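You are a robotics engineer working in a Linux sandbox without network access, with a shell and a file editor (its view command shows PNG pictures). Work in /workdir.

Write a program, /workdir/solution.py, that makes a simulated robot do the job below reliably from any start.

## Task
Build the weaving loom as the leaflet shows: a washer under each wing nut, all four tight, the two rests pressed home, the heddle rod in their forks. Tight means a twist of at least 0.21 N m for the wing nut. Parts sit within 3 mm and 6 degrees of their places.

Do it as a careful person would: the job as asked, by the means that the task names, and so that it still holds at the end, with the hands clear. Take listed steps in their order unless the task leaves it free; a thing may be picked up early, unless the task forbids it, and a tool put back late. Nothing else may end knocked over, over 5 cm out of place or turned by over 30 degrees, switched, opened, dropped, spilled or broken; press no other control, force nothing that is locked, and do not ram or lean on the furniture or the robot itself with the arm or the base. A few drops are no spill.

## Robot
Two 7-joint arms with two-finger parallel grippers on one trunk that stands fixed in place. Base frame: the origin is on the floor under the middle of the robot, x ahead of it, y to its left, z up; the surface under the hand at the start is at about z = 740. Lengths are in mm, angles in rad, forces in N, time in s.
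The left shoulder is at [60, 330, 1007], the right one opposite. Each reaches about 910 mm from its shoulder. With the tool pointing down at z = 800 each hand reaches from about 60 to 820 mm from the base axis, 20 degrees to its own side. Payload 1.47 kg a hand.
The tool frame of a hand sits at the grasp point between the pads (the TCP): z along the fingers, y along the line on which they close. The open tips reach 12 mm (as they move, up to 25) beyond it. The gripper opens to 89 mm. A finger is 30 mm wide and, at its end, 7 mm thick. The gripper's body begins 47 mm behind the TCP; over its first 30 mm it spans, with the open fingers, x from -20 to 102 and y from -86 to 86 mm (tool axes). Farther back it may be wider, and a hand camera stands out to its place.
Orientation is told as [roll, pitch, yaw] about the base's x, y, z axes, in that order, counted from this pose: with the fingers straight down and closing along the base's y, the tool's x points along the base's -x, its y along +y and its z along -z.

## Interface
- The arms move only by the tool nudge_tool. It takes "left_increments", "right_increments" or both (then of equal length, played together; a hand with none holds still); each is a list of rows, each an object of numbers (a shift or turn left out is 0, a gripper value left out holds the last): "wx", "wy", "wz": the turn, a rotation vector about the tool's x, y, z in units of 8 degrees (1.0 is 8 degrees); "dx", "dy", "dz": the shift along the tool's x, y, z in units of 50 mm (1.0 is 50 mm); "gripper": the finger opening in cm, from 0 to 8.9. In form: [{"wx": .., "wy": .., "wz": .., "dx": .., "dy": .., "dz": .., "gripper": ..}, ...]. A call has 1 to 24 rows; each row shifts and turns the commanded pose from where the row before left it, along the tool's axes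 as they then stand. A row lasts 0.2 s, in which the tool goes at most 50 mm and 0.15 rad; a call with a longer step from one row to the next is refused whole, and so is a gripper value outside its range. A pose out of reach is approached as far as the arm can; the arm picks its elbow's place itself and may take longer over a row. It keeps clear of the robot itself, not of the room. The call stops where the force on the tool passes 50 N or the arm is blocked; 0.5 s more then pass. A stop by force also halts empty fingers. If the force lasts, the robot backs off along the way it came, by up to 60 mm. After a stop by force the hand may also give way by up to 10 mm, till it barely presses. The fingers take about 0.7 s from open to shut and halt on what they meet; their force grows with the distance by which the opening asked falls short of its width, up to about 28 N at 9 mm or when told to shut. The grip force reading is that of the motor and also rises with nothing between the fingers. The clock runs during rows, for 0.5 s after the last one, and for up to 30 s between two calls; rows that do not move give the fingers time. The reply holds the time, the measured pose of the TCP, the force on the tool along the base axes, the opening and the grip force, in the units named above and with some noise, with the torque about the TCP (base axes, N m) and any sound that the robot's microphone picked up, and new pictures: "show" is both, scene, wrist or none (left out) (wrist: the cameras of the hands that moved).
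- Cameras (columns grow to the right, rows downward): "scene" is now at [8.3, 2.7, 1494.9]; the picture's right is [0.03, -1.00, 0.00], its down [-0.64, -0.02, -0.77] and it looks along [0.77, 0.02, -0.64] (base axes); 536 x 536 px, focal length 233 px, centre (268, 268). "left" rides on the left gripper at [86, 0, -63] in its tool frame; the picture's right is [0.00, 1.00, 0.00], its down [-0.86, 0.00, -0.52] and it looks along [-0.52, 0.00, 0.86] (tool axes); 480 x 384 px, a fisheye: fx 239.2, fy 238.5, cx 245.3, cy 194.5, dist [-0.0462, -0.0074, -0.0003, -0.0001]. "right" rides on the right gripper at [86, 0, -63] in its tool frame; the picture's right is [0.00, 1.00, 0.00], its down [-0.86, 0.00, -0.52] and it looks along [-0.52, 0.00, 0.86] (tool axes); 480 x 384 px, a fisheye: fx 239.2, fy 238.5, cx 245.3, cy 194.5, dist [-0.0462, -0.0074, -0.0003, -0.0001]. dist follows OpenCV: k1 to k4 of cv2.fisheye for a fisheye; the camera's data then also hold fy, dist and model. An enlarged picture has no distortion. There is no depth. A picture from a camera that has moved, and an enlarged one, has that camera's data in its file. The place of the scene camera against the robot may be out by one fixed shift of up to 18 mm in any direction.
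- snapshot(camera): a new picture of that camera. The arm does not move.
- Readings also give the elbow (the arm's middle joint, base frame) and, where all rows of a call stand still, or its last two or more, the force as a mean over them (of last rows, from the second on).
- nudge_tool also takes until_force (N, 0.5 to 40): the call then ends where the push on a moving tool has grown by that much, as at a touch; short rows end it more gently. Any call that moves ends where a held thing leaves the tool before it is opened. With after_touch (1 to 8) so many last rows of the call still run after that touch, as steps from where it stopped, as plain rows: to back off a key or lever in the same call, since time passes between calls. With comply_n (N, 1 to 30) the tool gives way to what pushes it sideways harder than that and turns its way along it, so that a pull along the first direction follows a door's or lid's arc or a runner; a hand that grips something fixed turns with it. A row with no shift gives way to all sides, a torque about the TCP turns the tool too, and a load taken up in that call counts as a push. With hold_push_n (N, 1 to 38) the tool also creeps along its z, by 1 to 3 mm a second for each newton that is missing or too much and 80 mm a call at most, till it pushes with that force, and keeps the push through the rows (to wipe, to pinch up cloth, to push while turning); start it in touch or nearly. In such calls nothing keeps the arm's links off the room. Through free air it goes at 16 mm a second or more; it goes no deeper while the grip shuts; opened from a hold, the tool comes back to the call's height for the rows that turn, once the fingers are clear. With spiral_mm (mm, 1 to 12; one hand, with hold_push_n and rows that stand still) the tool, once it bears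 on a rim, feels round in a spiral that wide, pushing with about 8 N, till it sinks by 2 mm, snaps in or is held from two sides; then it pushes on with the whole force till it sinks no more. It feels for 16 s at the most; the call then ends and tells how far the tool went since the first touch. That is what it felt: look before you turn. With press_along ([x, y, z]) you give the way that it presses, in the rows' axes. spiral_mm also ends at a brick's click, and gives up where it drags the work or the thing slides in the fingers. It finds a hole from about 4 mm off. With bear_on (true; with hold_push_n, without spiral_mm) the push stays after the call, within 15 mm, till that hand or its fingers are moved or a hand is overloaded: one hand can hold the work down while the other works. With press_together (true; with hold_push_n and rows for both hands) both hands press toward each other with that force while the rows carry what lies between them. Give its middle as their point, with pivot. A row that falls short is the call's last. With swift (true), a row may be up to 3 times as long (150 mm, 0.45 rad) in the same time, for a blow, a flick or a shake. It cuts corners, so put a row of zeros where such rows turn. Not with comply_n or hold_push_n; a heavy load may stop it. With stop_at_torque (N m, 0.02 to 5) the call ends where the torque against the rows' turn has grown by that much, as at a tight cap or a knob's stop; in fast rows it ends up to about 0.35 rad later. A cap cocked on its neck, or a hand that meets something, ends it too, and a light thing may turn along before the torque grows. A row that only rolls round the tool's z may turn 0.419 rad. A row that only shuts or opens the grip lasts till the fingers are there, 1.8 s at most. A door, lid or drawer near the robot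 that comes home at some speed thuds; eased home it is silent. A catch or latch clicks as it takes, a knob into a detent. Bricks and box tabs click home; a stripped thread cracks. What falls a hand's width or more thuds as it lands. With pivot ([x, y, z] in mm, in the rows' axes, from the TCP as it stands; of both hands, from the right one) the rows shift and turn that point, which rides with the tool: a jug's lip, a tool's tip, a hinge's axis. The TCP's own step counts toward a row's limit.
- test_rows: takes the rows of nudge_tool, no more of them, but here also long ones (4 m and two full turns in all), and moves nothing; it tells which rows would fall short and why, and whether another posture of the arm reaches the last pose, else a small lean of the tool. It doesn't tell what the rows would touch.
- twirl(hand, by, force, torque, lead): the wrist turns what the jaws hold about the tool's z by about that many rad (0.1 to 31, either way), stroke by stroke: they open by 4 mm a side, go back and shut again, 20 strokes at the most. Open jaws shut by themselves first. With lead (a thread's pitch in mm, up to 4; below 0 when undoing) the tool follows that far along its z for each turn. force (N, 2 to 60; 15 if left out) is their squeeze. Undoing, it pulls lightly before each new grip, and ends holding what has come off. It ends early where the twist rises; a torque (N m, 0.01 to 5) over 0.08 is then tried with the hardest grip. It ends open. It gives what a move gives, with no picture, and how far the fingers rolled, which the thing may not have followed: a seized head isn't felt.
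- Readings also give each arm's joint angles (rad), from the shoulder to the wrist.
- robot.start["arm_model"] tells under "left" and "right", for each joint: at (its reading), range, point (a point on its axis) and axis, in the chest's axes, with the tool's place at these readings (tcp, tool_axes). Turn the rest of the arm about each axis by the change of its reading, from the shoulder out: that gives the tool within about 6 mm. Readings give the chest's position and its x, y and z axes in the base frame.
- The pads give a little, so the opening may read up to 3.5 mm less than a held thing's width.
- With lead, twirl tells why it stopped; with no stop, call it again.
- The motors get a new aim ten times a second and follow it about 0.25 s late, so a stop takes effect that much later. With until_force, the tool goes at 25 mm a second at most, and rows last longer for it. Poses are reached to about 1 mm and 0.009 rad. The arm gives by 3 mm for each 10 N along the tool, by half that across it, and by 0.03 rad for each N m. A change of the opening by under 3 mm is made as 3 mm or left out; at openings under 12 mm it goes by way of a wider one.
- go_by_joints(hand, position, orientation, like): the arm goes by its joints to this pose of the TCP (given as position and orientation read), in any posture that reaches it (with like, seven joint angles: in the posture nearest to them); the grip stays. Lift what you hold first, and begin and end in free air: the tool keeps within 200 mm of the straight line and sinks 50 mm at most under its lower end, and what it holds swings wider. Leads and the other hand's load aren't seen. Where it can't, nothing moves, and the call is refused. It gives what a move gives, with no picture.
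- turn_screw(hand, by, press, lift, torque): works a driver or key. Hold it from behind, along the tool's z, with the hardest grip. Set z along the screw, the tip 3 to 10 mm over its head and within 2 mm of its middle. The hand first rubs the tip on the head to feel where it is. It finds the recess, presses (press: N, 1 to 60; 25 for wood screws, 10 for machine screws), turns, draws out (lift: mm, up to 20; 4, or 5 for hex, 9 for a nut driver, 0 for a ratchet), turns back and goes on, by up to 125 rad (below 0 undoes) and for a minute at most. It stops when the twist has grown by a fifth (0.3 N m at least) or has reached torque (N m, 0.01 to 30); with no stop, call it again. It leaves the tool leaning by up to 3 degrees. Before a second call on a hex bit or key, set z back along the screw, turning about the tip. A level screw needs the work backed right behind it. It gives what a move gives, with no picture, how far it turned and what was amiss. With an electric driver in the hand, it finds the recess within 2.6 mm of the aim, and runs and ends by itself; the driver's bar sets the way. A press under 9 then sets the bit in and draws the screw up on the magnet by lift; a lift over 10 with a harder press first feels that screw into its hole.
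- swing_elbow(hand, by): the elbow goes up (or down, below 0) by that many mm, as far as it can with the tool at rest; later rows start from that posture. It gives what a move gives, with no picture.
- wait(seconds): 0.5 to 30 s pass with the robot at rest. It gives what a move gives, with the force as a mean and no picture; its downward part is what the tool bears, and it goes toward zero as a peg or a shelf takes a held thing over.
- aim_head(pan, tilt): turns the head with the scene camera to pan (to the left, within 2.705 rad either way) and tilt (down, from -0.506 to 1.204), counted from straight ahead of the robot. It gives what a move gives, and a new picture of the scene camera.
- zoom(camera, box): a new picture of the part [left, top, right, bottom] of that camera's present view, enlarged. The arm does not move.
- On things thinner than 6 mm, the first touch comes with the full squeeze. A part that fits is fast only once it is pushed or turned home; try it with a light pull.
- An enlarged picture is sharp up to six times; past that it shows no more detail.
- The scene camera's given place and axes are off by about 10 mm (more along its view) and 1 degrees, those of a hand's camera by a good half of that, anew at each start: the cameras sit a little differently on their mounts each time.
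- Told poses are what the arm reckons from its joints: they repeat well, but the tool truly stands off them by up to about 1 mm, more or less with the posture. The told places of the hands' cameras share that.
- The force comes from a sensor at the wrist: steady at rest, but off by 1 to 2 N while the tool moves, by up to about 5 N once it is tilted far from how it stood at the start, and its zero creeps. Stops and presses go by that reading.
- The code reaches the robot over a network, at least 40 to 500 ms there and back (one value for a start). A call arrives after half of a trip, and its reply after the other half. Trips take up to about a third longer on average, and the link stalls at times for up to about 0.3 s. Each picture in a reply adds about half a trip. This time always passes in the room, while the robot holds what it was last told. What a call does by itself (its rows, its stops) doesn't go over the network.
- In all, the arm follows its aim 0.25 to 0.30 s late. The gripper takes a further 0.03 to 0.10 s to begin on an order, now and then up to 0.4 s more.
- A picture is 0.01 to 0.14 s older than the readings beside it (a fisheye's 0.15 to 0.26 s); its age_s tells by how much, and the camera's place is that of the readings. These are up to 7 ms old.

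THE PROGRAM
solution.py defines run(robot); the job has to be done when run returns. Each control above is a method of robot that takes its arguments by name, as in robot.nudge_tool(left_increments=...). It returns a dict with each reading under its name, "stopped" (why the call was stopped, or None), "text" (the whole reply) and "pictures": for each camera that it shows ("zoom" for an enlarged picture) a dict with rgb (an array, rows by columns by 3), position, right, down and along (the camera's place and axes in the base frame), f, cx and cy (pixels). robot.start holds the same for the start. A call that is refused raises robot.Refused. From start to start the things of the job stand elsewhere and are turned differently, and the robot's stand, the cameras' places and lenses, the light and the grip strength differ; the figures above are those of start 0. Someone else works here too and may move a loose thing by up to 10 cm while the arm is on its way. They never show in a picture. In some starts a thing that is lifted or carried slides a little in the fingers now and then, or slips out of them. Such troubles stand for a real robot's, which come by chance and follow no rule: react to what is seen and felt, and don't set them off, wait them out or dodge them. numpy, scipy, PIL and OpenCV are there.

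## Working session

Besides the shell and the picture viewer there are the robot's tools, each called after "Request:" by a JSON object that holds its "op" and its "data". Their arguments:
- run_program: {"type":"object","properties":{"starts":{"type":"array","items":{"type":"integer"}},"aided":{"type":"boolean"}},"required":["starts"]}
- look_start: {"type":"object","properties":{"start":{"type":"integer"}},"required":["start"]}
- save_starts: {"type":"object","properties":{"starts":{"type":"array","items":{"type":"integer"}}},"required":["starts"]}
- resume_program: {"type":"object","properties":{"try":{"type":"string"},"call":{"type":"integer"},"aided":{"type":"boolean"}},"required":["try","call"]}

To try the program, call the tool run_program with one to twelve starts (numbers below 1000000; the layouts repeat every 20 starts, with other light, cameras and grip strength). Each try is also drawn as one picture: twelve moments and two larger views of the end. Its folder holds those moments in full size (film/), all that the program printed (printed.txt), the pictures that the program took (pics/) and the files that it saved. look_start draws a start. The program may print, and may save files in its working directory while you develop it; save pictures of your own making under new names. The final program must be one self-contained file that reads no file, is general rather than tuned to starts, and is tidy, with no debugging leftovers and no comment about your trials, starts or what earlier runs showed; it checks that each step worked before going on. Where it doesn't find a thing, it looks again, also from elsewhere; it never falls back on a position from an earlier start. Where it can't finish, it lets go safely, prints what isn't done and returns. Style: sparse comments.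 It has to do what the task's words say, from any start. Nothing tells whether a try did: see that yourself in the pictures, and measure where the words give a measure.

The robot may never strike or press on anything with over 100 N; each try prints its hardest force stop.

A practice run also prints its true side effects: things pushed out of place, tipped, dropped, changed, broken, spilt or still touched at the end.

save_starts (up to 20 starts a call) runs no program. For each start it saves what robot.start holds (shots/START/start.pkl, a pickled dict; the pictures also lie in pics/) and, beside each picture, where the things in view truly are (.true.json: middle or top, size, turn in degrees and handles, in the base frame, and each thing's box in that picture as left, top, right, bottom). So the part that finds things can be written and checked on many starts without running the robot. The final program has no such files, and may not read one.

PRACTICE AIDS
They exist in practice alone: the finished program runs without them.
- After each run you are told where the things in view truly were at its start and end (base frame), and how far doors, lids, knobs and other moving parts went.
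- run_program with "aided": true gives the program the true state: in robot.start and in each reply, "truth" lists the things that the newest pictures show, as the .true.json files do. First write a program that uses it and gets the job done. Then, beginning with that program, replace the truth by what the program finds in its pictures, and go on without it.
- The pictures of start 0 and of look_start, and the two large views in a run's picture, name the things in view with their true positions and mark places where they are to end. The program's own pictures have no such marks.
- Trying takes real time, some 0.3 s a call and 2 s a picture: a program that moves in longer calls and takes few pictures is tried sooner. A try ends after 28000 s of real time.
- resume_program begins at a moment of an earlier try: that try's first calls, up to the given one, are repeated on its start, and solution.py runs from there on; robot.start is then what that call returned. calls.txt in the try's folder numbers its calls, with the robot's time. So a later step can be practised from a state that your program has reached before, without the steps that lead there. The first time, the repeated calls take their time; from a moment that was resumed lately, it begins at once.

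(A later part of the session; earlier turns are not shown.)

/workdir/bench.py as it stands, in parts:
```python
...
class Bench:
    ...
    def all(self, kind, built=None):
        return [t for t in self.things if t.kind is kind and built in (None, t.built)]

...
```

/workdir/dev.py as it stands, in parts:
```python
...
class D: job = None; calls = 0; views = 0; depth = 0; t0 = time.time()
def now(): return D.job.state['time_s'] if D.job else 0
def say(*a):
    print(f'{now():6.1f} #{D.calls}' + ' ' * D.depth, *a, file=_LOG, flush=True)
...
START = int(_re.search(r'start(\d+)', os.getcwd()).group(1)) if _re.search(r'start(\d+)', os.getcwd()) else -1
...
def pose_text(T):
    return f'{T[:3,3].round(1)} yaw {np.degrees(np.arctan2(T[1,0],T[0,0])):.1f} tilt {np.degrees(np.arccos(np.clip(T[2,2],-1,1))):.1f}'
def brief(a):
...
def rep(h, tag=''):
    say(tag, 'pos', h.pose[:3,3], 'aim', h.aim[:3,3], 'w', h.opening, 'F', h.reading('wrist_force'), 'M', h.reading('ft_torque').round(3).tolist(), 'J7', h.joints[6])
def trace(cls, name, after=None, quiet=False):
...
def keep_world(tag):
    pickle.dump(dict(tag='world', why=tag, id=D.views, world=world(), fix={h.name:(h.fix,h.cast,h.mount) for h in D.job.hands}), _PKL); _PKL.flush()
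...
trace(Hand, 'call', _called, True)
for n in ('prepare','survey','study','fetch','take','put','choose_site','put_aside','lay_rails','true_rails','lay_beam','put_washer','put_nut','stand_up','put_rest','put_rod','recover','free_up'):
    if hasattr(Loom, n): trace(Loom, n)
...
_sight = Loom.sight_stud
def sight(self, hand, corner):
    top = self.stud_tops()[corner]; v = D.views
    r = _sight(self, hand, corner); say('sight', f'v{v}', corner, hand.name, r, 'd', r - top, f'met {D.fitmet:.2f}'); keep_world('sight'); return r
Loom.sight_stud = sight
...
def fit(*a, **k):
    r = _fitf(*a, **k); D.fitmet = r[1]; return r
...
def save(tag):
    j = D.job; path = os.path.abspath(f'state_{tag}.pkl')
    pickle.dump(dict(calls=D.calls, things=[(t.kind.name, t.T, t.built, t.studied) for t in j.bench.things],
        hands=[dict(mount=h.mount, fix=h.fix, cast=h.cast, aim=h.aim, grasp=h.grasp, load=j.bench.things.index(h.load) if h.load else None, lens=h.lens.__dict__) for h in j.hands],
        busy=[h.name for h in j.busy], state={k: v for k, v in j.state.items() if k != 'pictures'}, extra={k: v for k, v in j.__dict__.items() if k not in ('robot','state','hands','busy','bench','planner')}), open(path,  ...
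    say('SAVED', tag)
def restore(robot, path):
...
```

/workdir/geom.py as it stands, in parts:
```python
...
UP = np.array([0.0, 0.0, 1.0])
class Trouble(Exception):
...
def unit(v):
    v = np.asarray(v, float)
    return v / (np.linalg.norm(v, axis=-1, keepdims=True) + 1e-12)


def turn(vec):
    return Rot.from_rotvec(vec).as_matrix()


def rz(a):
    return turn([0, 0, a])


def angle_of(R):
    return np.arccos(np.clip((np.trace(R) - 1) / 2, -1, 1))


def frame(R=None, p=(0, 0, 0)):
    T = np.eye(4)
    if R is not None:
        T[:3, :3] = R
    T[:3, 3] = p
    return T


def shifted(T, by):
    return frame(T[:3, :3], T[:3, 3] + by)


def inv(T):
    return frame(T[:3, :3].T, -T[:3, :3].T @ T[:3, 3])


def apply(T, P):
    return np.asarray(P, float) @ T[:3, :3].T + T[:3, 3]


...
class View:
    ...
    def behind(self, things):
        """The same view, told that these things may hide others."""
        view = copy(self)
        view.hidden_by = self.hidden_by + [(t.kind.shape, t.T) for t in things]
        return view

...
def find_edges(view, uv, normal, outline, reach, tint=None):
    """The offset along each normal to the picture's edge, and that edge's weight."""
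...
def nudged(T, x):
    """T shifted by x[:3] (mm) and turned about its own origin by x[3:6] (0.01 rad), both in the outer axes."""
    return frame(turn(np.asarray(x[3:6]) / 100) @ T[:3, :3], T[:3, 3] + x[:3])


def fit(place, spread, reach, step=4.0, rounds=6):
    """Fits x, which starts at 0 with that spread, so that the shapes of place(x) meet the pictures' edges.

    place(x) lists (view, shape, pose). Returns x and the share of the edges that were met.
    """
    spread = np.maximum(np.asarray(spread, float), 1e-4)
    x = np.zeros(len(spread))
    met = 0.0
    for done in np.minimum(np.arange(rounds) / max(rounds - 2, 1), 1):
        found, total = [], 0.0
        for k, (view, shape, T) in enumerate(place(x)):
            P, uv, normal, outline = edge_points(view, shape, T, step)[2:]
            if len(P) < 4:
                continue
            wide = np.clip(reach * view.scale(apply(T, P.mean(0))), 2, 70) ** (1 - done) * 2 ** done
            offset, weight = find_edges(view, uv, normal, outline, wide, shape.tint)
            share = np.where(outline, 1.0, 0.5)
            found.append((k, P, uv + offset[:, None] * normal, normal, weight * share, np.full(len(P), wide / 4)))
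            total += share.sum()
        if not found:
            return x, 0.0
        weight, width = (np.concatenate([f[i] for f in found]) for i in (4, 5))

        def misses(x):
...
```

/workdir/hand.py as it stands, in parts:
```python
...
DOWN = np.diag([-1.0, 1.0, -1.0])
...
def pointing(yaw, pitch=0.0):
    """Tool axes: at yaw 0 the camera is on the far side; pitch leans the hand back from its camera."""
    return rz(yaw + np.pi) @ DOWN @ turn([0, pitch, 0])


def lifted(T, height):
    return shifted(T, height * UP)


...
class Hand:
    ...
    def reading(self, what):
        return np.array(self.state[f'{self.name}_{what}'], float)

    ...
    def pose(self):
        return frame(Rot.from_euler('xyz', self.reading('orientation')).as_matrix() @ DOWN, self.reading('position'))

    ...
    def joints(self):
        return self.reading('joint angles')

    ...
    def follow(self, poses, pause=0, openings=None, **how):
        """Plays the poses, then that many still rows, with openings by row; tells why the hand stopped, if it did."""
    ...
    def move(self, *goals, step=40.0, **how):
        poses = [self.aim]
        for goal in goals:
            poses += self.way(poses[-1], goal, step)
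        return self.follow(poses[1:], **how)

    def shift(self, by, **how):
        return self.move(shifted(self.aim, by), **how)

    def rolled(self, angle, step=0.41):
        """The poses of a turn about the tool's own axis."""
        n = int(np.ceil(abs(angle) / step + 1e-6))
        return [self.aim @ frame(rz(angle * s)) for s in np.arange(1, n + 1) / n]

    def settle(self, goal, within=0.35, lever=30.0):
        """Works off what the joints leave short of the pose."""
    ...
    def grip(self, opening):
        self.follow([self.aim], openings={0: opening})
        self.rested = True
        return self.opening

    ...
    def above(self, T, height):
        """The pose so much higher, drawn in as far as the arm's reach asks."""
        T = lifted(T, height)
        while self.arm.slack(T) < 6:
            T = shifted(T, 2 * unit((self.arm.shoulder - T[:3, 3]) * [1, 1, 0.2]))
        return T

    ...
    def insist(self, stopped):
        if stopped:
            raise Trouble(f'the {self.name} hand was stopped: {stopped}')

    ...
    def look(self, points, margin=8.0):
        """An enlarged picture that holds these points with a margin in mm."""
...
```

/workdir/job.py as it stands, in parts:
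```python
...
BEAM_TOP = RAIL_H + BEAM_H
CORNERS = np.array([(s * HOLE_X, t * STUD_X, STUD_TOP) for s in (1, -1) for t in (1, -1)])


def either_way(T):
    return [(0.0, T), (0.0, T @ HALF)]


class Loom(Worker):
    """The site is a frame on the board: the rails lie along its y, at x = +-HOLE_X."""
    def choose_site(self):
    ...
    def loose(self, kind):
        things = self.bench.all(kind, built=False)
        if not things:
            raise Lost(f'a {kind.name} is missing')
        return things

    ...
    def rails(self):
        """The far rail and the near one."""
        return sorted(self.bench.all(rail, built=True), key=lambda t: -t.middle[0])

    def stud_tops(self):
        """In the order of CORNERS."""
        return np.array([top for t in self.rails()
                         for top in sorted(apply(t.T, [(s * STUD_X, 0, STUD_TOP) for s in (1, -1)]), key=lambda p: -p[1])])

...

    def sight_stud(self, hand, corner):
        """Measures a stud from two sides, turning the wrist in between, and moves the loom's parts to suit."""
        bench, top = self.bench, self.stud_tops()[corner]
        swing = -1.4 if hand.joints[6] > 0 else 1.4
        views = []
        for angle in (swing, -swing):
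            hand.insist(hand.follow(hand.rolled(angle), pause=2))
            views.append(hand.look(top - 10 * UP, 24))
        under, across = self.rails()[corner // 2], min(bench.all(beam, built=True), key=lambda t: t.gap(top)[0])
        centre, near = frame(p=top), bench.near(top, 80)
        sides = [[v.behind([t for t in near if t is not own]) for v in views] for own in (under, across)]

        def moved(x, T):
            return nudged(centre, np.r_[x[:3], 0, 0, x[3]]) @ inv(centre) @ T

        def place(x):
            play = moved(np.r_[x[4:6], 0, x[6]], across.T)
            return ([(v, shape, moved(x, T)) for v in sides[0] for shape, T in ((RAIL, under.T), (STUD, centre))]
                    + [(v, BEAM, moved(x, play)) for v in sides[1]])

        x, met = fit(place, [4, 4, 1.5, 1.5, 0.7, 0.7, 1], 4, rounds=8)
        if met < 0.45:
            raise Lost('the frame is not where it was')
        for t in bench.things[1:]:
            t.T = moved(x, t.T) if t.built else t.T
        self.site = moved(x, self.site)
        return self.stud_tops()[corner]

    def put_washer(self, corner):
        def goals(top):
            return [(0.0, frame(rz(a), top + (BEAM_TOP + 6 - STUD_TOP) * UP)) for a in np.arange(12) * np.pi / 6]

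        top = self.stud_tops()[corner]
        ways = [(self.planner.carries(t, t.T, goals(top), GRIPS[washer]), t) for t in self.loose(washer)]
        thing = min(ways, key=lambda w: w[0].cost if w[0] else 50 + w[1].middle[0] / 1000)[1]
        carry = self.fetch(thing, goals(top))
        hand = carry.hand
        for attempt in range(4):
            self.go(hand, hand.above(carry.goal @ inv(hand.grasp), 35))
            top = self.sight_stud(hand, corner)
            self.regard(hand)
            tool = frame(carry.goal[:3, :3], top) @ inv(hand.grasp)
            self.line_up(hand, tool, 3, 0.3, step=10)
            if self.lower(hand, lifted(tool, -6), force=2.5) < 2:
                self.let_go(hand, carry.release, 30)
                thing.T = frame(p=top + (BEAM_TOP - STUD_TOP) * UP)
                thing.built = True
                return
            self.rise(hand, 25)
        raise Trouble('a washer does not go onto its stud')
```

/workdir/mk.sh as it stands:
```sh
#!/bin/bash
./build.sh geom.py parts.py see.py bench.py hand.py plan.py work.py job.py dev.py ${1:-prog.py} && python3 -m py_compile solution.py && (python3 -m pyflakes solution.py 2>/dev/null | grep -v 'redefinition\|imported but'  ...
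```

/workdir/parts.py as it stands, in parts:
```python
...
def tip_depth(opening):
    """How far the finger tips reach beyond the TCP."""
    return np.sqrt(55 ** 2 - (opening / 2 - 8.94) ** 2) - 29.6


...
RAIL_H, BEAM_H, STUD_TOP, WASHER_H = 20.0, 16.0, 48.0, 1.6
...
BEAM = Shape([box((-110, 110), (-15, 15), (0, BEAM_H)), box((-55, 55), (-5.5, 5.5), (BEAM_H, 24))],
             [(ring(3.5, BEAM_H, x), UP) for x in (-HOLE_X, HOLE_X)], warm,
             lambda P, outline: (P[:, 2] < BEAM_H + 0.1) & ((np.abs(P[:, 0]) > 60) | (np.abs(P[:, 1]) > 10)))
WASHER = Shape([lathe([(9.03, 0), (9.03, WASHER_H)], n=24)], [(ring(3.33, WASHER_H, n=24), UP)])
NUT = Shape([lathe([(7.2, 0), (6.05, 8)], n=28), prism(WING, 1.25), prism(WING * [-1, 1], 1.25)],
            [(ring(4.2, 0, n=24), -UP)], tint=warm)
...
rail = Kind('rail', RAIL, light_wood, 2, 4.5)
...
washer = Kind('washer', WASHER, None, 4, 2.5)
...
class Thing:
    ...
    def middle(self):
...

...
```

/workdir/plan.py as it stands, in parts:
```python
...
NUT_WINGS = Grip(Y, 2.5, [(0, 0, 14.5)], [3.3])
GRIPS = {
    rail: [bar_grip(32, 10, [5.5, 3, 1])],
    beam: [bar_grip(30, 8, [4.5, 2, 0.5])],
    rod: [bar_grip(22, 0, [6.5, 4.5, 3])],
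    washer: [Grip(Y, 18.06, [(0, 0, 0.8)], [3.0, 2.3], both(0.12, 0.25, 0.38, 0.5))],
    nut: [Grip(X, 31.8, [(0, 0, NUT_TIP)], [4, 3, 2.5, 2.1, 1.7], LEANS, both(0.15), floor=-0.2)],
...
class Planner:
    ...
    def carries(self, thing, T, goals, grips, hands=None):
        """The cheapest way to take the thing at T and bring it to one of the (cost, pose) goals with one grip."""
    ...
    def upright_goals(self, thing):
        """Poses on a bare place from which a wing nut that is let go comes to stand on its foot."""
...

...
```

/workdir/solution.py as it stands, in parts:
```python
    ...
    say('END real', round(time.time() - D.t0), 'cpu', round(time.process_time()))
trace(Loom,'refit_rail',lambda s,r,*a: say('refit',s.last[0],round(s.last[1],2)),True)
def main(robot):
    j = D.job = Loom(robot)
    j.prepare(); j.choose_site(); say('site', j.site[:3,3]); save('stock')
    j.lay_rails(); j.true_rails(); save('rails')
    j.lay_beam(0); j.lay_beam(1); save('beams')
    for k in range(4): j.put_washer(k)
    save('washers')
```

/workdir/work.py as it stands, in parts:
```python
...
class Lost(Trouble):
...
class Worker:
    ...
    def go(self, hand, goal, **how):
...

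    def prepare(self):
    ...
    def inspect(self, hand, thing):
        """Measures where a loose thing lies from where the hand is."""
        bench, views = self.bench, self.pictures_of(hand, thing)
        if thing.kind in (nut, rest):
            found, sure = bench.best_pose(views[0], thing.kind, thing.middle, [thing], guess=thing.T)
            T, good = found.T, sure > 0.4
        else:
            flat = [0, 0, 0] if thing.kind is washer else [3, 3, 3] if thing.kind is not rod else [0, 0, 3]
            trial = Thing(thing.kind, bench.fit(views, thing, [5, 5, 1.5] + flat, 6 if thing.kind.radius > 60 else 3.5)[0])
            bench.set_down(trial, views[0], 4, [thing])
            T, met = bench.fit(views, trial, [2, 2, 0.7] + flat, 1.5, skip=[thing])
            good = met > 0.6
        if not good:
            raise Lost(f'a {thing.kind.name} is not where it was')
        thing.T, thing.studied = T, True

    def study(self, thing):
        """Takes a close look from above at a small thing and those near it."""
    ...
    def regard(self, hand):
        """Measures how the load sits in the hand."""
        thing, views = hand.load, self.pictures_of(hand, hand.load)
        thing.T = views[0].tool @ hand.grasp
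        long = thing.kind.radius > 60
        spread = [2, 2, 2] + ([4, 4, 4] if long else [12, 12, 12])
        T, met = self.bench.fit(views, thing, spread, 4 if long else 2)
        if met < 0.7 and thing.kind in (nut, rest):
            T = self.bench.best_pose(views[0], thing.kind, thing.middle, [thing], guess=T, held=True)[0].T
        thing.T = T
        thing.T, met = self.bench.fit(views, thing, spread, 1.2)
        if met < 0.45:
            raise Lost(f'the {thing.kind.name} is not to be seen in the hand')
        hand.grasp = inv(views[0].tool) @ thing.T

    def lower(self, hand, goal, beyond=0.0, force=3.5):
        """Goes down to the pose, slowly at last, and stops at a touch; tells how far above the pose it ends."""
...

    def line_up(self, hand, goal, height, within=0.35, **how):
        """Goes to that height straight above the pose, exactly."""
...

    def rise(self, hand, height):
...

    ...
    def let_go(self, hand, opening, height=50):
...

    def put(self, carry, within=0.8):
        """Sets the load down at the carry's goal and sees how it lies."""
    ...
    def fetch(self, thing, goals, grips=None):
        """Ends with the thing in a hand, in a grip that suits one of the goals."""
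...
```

View /workdir/tmp/v1.png

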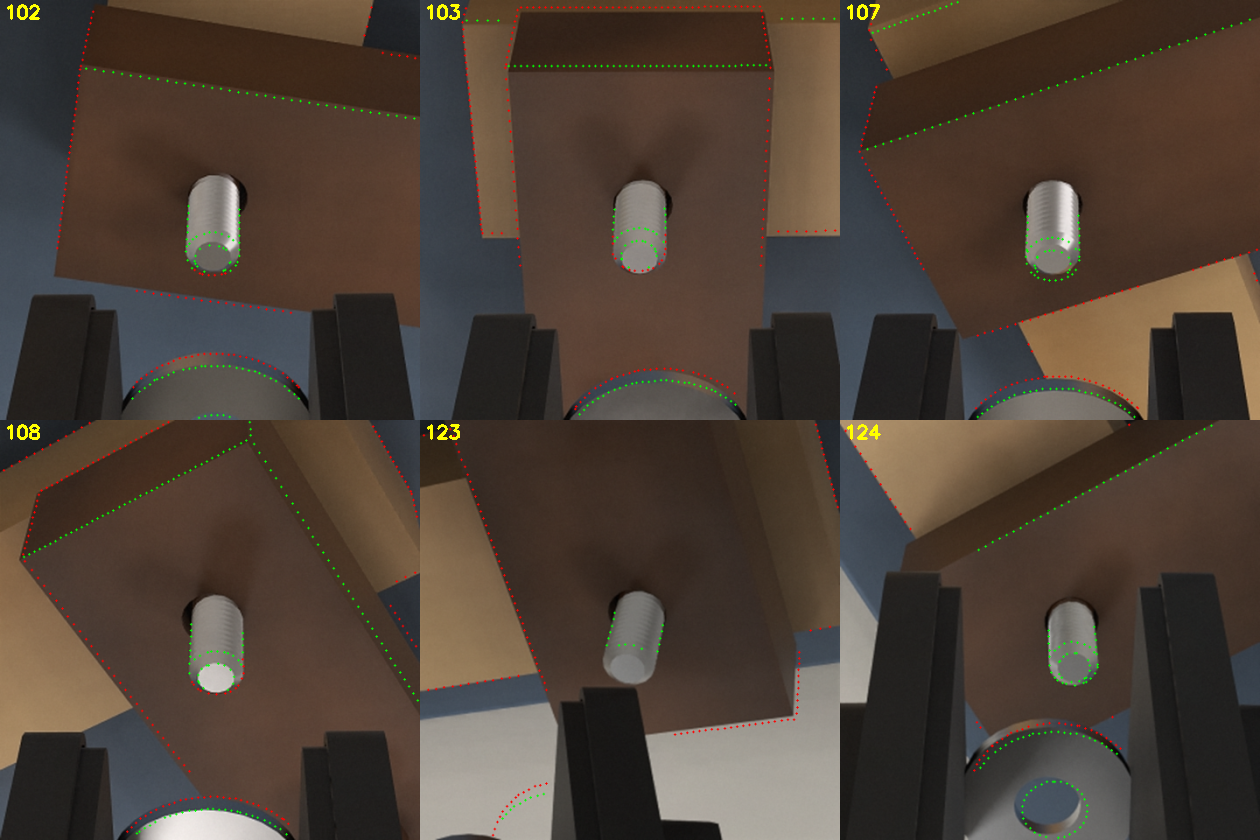

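View /workdir/tmp/v2.png

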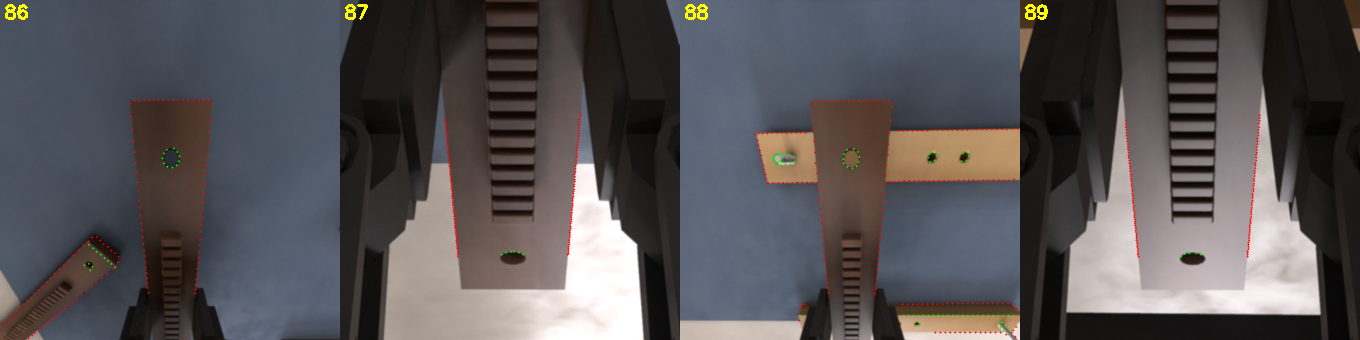

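```bash
cd /workdir && python3 -c "
import cv2,numpy as np
a=[cv2.imread('runs/014_start112/film/'+n) for n in ('10_109s.png','11_113s.png')]; print(a[0].shape)
f=cv2.imread('runs/014_start112/film.png'); cv2.imwrite('tmp/v.png',f[600:])
"; grep -v "^ *\(File\|~\|try\|\^\)" runs/014_start112/dev.log | sed -n '2,14p' | cut -c1-150
```

```text
(400, 640, 3)
  68.7 #48  stock board [639.39  70.61 749.     0.     0.    -0.12] [ 0.33  0.24 -0.26 -0.19  0.14  0.33] [ 2.9  -0.4  14.21 -0.09 -0.01 -0.21]
  68.7 #48      <rail [637.7 265.7 749.5] yaw -0.0 tilt 0.2> False
  68.7 #48      <rail [508.8  65.9 749.2] yaw 122.5 tilt 0.1> False
  68.7 #48      <beam [640.2 331.5 749.3] yaw 8.5 tilt 0.2> False
  68.7 #48      <beam [563.  489.5 749.4] yaw 86.1 tilt 1.1> False
  68.7 #48      <heddle rod [ 628.8 -116.3  760.2] yaw -0.1 tilt 0.3> False
  68.7 #48      <wing nut [ 700.9 -360.3  760.4] yaw 57.3 tilt 120.6> False
  68.7 #48      <wing nut [ 725.5 -273.2  756.2] yaw 54.7 tilt 98.5> False
  68.7 #48      <wing nut [ 613.8 -294.8  758.7] yaw 80.4 tilt 114.2> False
  68.7 #48      <wing nut [ 744.7 -213.5  757.7] yaw 47.4 tilt 112.9> False
  68.7 #48      <rest [ 605.  -344.8  757.2] yaw -121.9 tilt 90.1> False
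  68.7 #48      <rest [ 518.4 -272.1  758. ] yaw -19.1 tilt 91.5> False
  68.7 #48 choose_site
```

View /workdir/tmp/v.png

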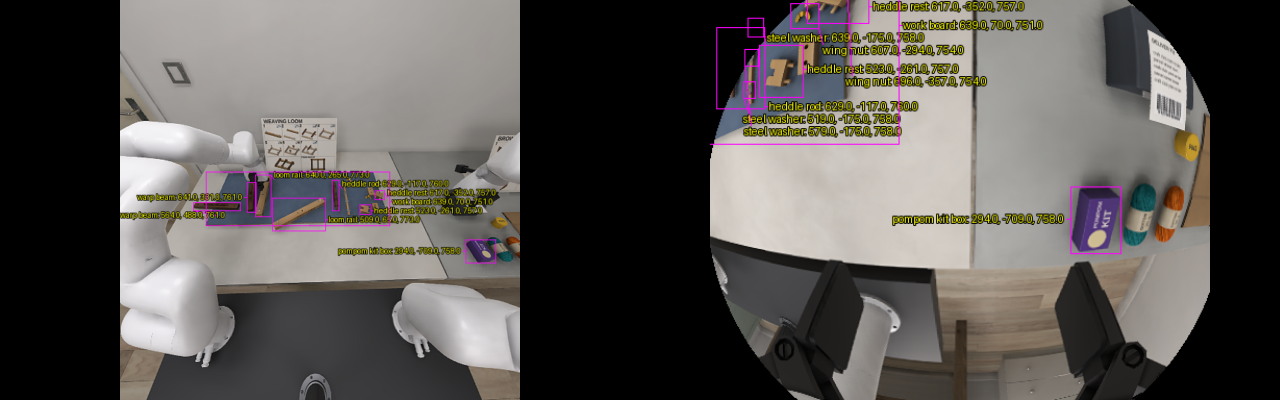

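```bash
cd /workdir && python3 - <<'EOF'
import re
s=open('geom.py').read()
s=s.replace('''def fit(place, spread, reach, step=4.0, rounds=6):
    """Fits x, which starts at 0 with that spread, so that the shapes of place(x) meet the pictures' edges.

    place(x) lists (view, shape, pose). Returns x and the share of the edges that were met.
    """''','''def fit(place, spread, reach, step=4.0, rounds=6, plain=False):
    """Fits x, which starts at 0 with that spread, so that the shapes of place(x) meet the pictures' edges.

    place(x) lists (view, shape, pose); a plain fit takes edges of any colour at last.
    Returns x and the share of the edges that were met.
    """''')
s=s.replace("find_edges(view, uv, normal, outline, wide, shape.tint)","find_edges(view, uv, normal, outline, wide, None if plain and done > 0.6 else shape.tint)")
open('geom.py','w').write(s)
s=open('work.py').read()
s=s.replace("thing.T, met = self.bench.fit(views, thing, spread, 1.2)","thing.T, met = self.bench.fit(views, thing, spread, 1.2, plain=True)")
s=s.replace("1.5, skip=[thing])","1.5, skip=[thing], plain=True)")
open('work.py','w').write(s)

s=open('job.py').read()
a=s.index("    def sight_stud(self"); b=s.index("    def put_washer(self")
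s=s[:a]+'''    def move_loom(self, by):
        for t in self.bench.things[1:]:
            t.T = by @ t.T if t.built else t.T
        self.site = by @ self.site

    def refit(self, views, point, reach=4.0):
        """Moves the loom's parts to suit these views of what lies around the point on a rail."""
        centre = frame(p=point)
        near = self.bench.near(point, 90)
        parts = [t for t in near if t.built and t.kind in (rail, beam, washer, rest) and t.gap(point)[0] < 45]
        sights = [[v.behind([t for t in near if t is not own]) for v in views] for own in parts]

        def moved(x):
            return nudged(centre, np.r_[x[:3], 0, 0, x[3]]) @ inv(centre)

        def place(x):
            play = {beam: moved(np.r_[x[4:6], 0, x[6]]), washer: moved(np.r_[x[7:9], 0, 0])}
            return [(v, t.kind.shape, moved(x) @ play.get(t.kind, np.eye(4)) @ t.T) for t, sight in zip(parts, sights) for v in sight]

        x, met = fit(place, [reach, reach, 1.2, 0.4 * reach, 0.6, 0.6, 1, 0.3, 0.3], reach, rounds=8, plain=True)
        if met < 0.45:
            raise Lost('the frame is not where it was')
        self.move_loom(moved(x))

    def sight_stud(self, hand, corner, last=None):
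        """Measures a stud from two sides, turning the wrist in between and at last to that angle."""
        top, last = self.stud_tops()[corner], hand.joints[6] if last is None else last
        views = []
        for angle in (last - 1.4 * np.sign(last), last):
            hand.insist(hand.follow(hand.rolled(angle - hand.joints[6]), pause=2))
            views.append(hand.look(top - 10 * UP, 24))
        self.refit(views, top)
        return self.stud_tops()[corner]

'''+s[b:]
s+='''
    def stand_up(self, thing):
        for _ in range(4):
            if not thing.studied:
                self.study(thing)
            if thing.T[2, 2] > 0.98 and self.planner.carries(thing, thing.T, [(0, thing.T)], [NUT_WINGS]):
                return
            self.put(self.fetch(thing, self.planner.upright_goals(thing)))
        raise Trouble('a wing nut does not stand up')

    def on_stud(self, kind, corner):
        top = self.stud_tops()[corner]
        return next((t for t in self.bench.all(kind, built=True) if np.linalg.norm((t.middle - top)[:2]) < 20), None)

    def start_nut(self, thing, corner):
        top = self.stud_tops()[corner]
        carry = self.fetch(thing, [(0.0, frame(rz(a), top)) for a in np.arange(12) * np.pi / 6], [NUT_WINGS])
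        hand = carry.hand
        self.go(hand, hand.above(carry.goal @ inv(hand.grasp), 30))
        top = self.sight_stud(hand, corner, -WRIST)
        self.regard(hand)
        tool = shifted(hand.aim, top - apply(hand.aim, hand.grasp[:3, 3]))
        self.line_up(hand, tool, 2.5, 0.3, step=10)
        self.lower(hand, tool, 4, force=3)
        return hand

    def gauge_nut(self, hand, corner):
        """Measures a nut on its stud; tells how high it stands over the washer."""
        thing, under = self.on_stud(nut, corner), self.on_stud(washer, corner)
        view = hand.look(thing.points, 10)
        across = min(self.bench.all(beam), key=lambda t: t.gap(thing.middle)[0])
        sights = view, view.behind([thing]), view.behind([thing, under])

        def place(x):
            common = frame(p=x[:3])
            return [(sights[0], NUT, common @ nudged(thing.T, np.r_[0, 0, x[3:7]])), (sights[1], WASHER, common @ nudged(under.T, np.r_[x[7:9], 0, 0, 0, 0])),
                    (sights[2], BEAM, common @ nudged(across.T, np.r_[x[9:11], 0, 0, 0, x[11]]))]

        x, met = fit(place, [2, 2, 0.5, 2, 2, 2, 20, 0.25, 0.25, 0.4, 0.4, 1.5], 3, rounds=8, plain=True)
        thing.T = nudged(thing.T, np.r_[0, 0, x[3:7]])
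        self.move_loom(frame(p=x[:3]))
        return thing.T[2, 3] - under.T[2, 3] - WASHER_H

    def seat(self, under):
        return under.T @ frame(p=[0, 0, RAIL_H])

    def put_rest(self, side):
        under = self.rails()[side]
        thing = min(self.loose(rest), key=lambda t: t.middle[0])
        carry = self.fetch(thing, either_way(lifted(self.seat(under), 3)), GRIPS[rest][:2])
        hand, flip = carry.hand, inv(lifted(self.seat(under), 3)) @ carry.goal
        self.go(hand, hand.above(self.seat(under) @ flip @ inv(hand.grasp), 45))
        self.refit([hand.look(self.seat(under)[:3, 3], 35)], self.seat(under)[:3, 3], 3)
        self.regard(hand)
        tool = self.seat(under) @ flip @ inv(hand.grasp)
        self.line_up(hand, tool, 14.5, 0.35, step=10)
        return hand, tool, carry, flip

    def put_rod(self):
        def place():
            a, b = (apply(t.T, [0, 0, 28]) for t in sorted(self.bench.all(rest), key=lambda t: -t.middle[0]))
            along = unit((a - b) * [1, 1, 0])
            return frame(np.stack([along, np.cross(UP, along), UP], 1), (a + b) / 2)

        thing = self.loose(rod)[0]
        carry = self.fetch(thing, either_way(place()))
        hand, flip = carry.hand, inv(place()) @ carry.goal
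        self.go(hand, hand.above(place() @ flip @ inv(hand.grasp), 40))
        self.regard(hand)
        tool = place() @ flip @ inv(hand.grasp)
        self.line_up(hand, tool, 18, 0.4, step=10)
        if self.lower(hand, tool, 2, force=5) > 2.5:
            raise Trouble('the rod does not go into the forks')
        self.let_go(hand, carry.release)
        thing.T, thing.built = place() @ flip, True
'''
s=s.replace("def either_way(T):","WRIST = 2.93\n\n\ndef either_way(T):").replace("for t in (1, -1)])\n\n\nWRIST","for t in (1, -1)])\nWRIST")
open('job.py','w').write(s)

s=open('dev.py').read()
s=s.replace("'put_nut','stand_up'","'start_nut','put_nut','stand_up'")
s=s.replace("def sight(self, hand, corner):","def sight(self, hand, corner, *a):").replace("r = _sight(self, hand, corner);","r = _sight(self, hand, corner, *a);")
s=s.replace("trace(Loom,'refit_rail',lambda s,r,*a: say('refit',s.last[0],round(s.last[1],2)),True)\n","""trace(Loom,'refit_rail',lambda s,r,*a: say('refit',s.last[0],round(s.last[1],2)),True)
def _gauged(s, r, h, c):
    say('gauge', f'v{D.views-1}', f'{r:.2f}', brief(s.on_stud(nut, c)), f'met {D.fitmet:.2f}'); keep_world('gauge')
trace(Loom, 'gauge_nut', _gauged, True)
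def _refitted(s, r, views, p, *a): say('refit', f'v{views[0].id}', f'met {D.fitmet:.2f}', 'site', pose_text(s.site)); keep_world('refit')
trace(Loom, 'refit', _refitted, True)
def truth(h, word):
    r = h.robot.snapshot(camera=h.name)
    for t in r.get('truth', []):
        if word in str(t.get('name', t)): say('   TRUTH', str({k: v for k, v in t.items() if 'box' not in k})[:330])
""")
open('dev.py','w').write(s)
EOF
cat > prog.py <<'EOF'
def thread_test(j, corner):
    th = min(j.loose(nut), key=lambda t: t.middle[0] - 1000 * (t.T[2, 2] > 0.98))
    j.stand_up(th); save(f'stood{corner}')
    h = j.start_nut(th, corner); rep(h, 'touch'); say('nut base over top', th.T[2, 3] - j.stud_tops()[corner][2]); save(f'touch{corner}')
    say(h.state['text'][-600:].replace('\n', ' | '))
    h.look(th.points, 14); truth(h, 'nut')
    for part in range(2):
        h.follow(h.rolled(WRIST, 0.3), hold_push_n=4, stop_at_torque=0.1); h.aim = h.pose; rep(h, 'turned')
        say('nut base over top', th.T[2, 3] - j.stud_tops()[corner][2])
    say(h.state['text'][-600:].replace('\n', ' | '))
    h.look(th.points, 14)
    h.grip(42); h.load = None; th.built = True
    th.T[:2, 3] = j.stud_tops()[corner][:2]
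    gap = j.gauge_nut(h, corner); truth(h, 'nut')
    for n in range(13):
        back = h.rolled(-WRIST - h.joints[6]); R = back[-1][:3, :3]
        goal = frame(R, th.T[:3, 3] + (10.5 + tip_depth(7)) * UP)
        drop = shifted(back[-1], goal[:3, 3] - h.pose[:3, 3])
        h.follow([h.aim] + back + [drop], openings={0: 42}, pause=1); rep(h, 'back')
        gap = j.gauge_nut(h, corner)
        if n < 2: truth(h, 'nut')
        slow = gap < 1.6
        if slow: save(f'near{corner}_{n}')
        h.grip(7); rep(h, 'fork')
        stopped = h.follow(h.rolled(WRIST - h.joints[6], 0.1 if slow else 0.41), stop_at_torque=0.05); rep(h, 'fwd')
        th.T = frame(turn(np.array([0, 0, 0.15])) @ h.pose[:3, :3] @ DOWN, th.T[:3, 3] - (0.5 if stopped else 1) * UP)
        if stopped or n > 2 and gap > 9: break
    h.grip(42); j.gauge_nut(h, corner); truth(h, 'nut'); save(f'down{corner}')
    return h, th

def tighten_test(j, h, th, corner, upto):
    h.follow(h.rolled(-np.pi if h.joints[6] > 0.3 else 1e-3), pause=1); j.gauge_nut(h, corner)
    R = min((th.T[:3, :3] @ DOWN, th.T[:3, :3] @ rz(np.pi) @ DOWN), key=lambda R: angle_of(R.T @ h.aim[:3, :3]))
    yaw = np.arctan2(R[1, 0], R[0, 0]); R = pointing(yaw)
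    goal = frame(R, th.T[:3, 3] + (10.5 + tip_depth(2.5)) * UP)
    h.move(goal, pause=1); h.settle(goal); rep(h, 'free')
    h.grip(0); rep(h, 'pinched')
    h.shift(-6 * UP, step=2, pause=2); rep(h, 'pressed'); m0 = h.reading('ft_torque')[2]; y0 = h.pose
    for k in range(30):
        h.follow(h.rolled(0.06), pause=2); m = h.reading('ft_torque')[2] - m0
        say(f'angle {angle_of(y0[:3,:3].T @ h.pose[:3,:3]):.3f} M {m:.3f} F', h.reading('wrist_force'), 'w', h.opening, 'z', h.pose[2, 3].round(1))
        if abs(m) > upto: break
    h.move(h.pose, pause=1); rep(h, 'eased'); h.grip(42); j.gauge_nut(h, corner); truth(h, 'nut'); j.rise(h, 40); save(f'tight{corner}')

def main(robot):
    j = restore(robot, '/workdir/runs/014_start110/state_washers.pkl')
    h, th = thread_test(j, 0)
    tighten_test(j, h, th, 0, 0.3)
EOF
./mk.sh && echo ok
```

```text
ok
```

```bash
cd /workdir && python3 - <<'EOF'
s=open('prog.py').read()
s=s.replace("def main(robot):\n","""def stand_test(robot):
    j = D.job = Loom(robot)
    j.prepare(); j.choose_site()
    for th in j.bench.all(nut) + j.bench.all(rest):
        try:
            if not th.studied: j.study(th)
        except Trouble as e: say('TROUBLE', e)
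    keep_world('studied'); save('studied')
    for th in sorted(j.bench.all(nut), key=lambda t: t.middle[0]):
        try: j.stand_up(th); say('STOOD', brief(th))
        except Trouble as e:
            say('TROUBLE', e)
            for h in j.busy:
                if h.load: j.let_go(h, 50)
        if now() > 480: break
    keep_world('end')

def main(robot):
    if START != 110: return stand_test(robot)
""")
open('prog.py','w').write(s)
EOF
./mk.sh && echo ok
```

```text
ok
```

Request:
{"op": "resume_program", "data": {"try": "014_start110", "call": 428, "aided": true}}

```text
start 110: the program ran to its end; ended at 623 s after 79 calls; force stops 0; side effects: none; picture: runs/015_start110/film.png
truly, at the start (base frame, mm): loom rail middle [719.0, 199.0, 773.0], turned -115.0 degrees; warp beam middle [635.0, 471.0, 761.0], turned 177.0 degrees; warp beam middle [637.0, 589.0, 761.0], turned 152.0 degrees; steel washer middle [569.0, -75.0, 758.0], turned -90.0 degrees; steel washer middle [629.0, -75.0, 758.0], turned -90.0 degrees; steel washer middle [689.0, -75.0, 758.0], turned -90.0 degrees; heddle rod middle [679.0, -17.0, 760.0], turned -90.0 degrees; heddle rest middle [686.0, -263.0, 757.0], turned -48.0 degrees; heddle rest middle [585.0, -252.0, 757.0], turned 90.0 degrees; wing nut middle [756.0, -252.0, 754.0], turned -149.0 degrees; wing nut middle [606.0, -162.0, 754.0], turned 179.0 degrees; wing nut middle [607.0, -125.0, 754.0], turned 65.0 degrees; wing nut middle [653.0, -210.0, 754.0], turned 112.0 degrees; loom rail middle [538.0, 267.0, 773.0], turned -87.0 degrees; pompom kit box middle [344.0, -609.0, 758.0], turned 3.0 degrees; yarn skein middle [349.0, -699.0, 759.0], turned 4.0 degrees
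truly, at the end (base frame, mm): loom rail middle [731.0, 240.0, 773.0], turned 93.0 degrees; warp beam middle [634.0, 353.0, 781.0], turned -177.0 degrees; warp beam middle [645.0, 117.0, 781.0], turned -177.0 degrees; steel washer middle [737.0, 122.0, 786.0], turned -117.0 degrees; steel washer middle [726.0, 358.0, 786.0], turned -87.0 degrees; steel washer middle [543.0, 348.0, 786.0], turned -89.0 degrees; heddle rod middle [679.0, -17.0, 760.0], turned -90.0 degrees; heddle rest middle [686.0, -263.0, 757.0], turned -48.0 degrees; heddle rest middle [585.0, -252.0, 757.0], turned 90.0 degrees; wing nut middle [757.0, -252.0, 754.0], turned -149.0 degrees; wing nut middle [606.0, -162.0, 754.0], turned 179.0 degrees; wing nut middle [608.0, -125.0, 754.0], turned 65.0 degrees; wing nut middle [653.0, -210.0, 754.0], turned 112.0 degrees; loom rail middle [549.0, 230.0, 773.0], turned -87.0 degrees; pompom kit box middle [344.0, -609.0, 758.0], turned 3.0 degrees; yarn skein middle [349.0, -699.0, 759.0], turned 4.0 degrees
~~~~~~^^^^^^^^^^^^^^^^^^^^^^^^^^^^^^^^^^^^^^^^^^
  File "solution.py", line 1648, in g
    try: r = f(self, *a, **k)
             ~^^^^^^^^^^^^^^^
  File "solution.py", line 1357, in fetch
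    raise Trouble(f'a {thing.kind.name} could not be taken')
<run_path>.Trouble: a wing nut could not be taken
```

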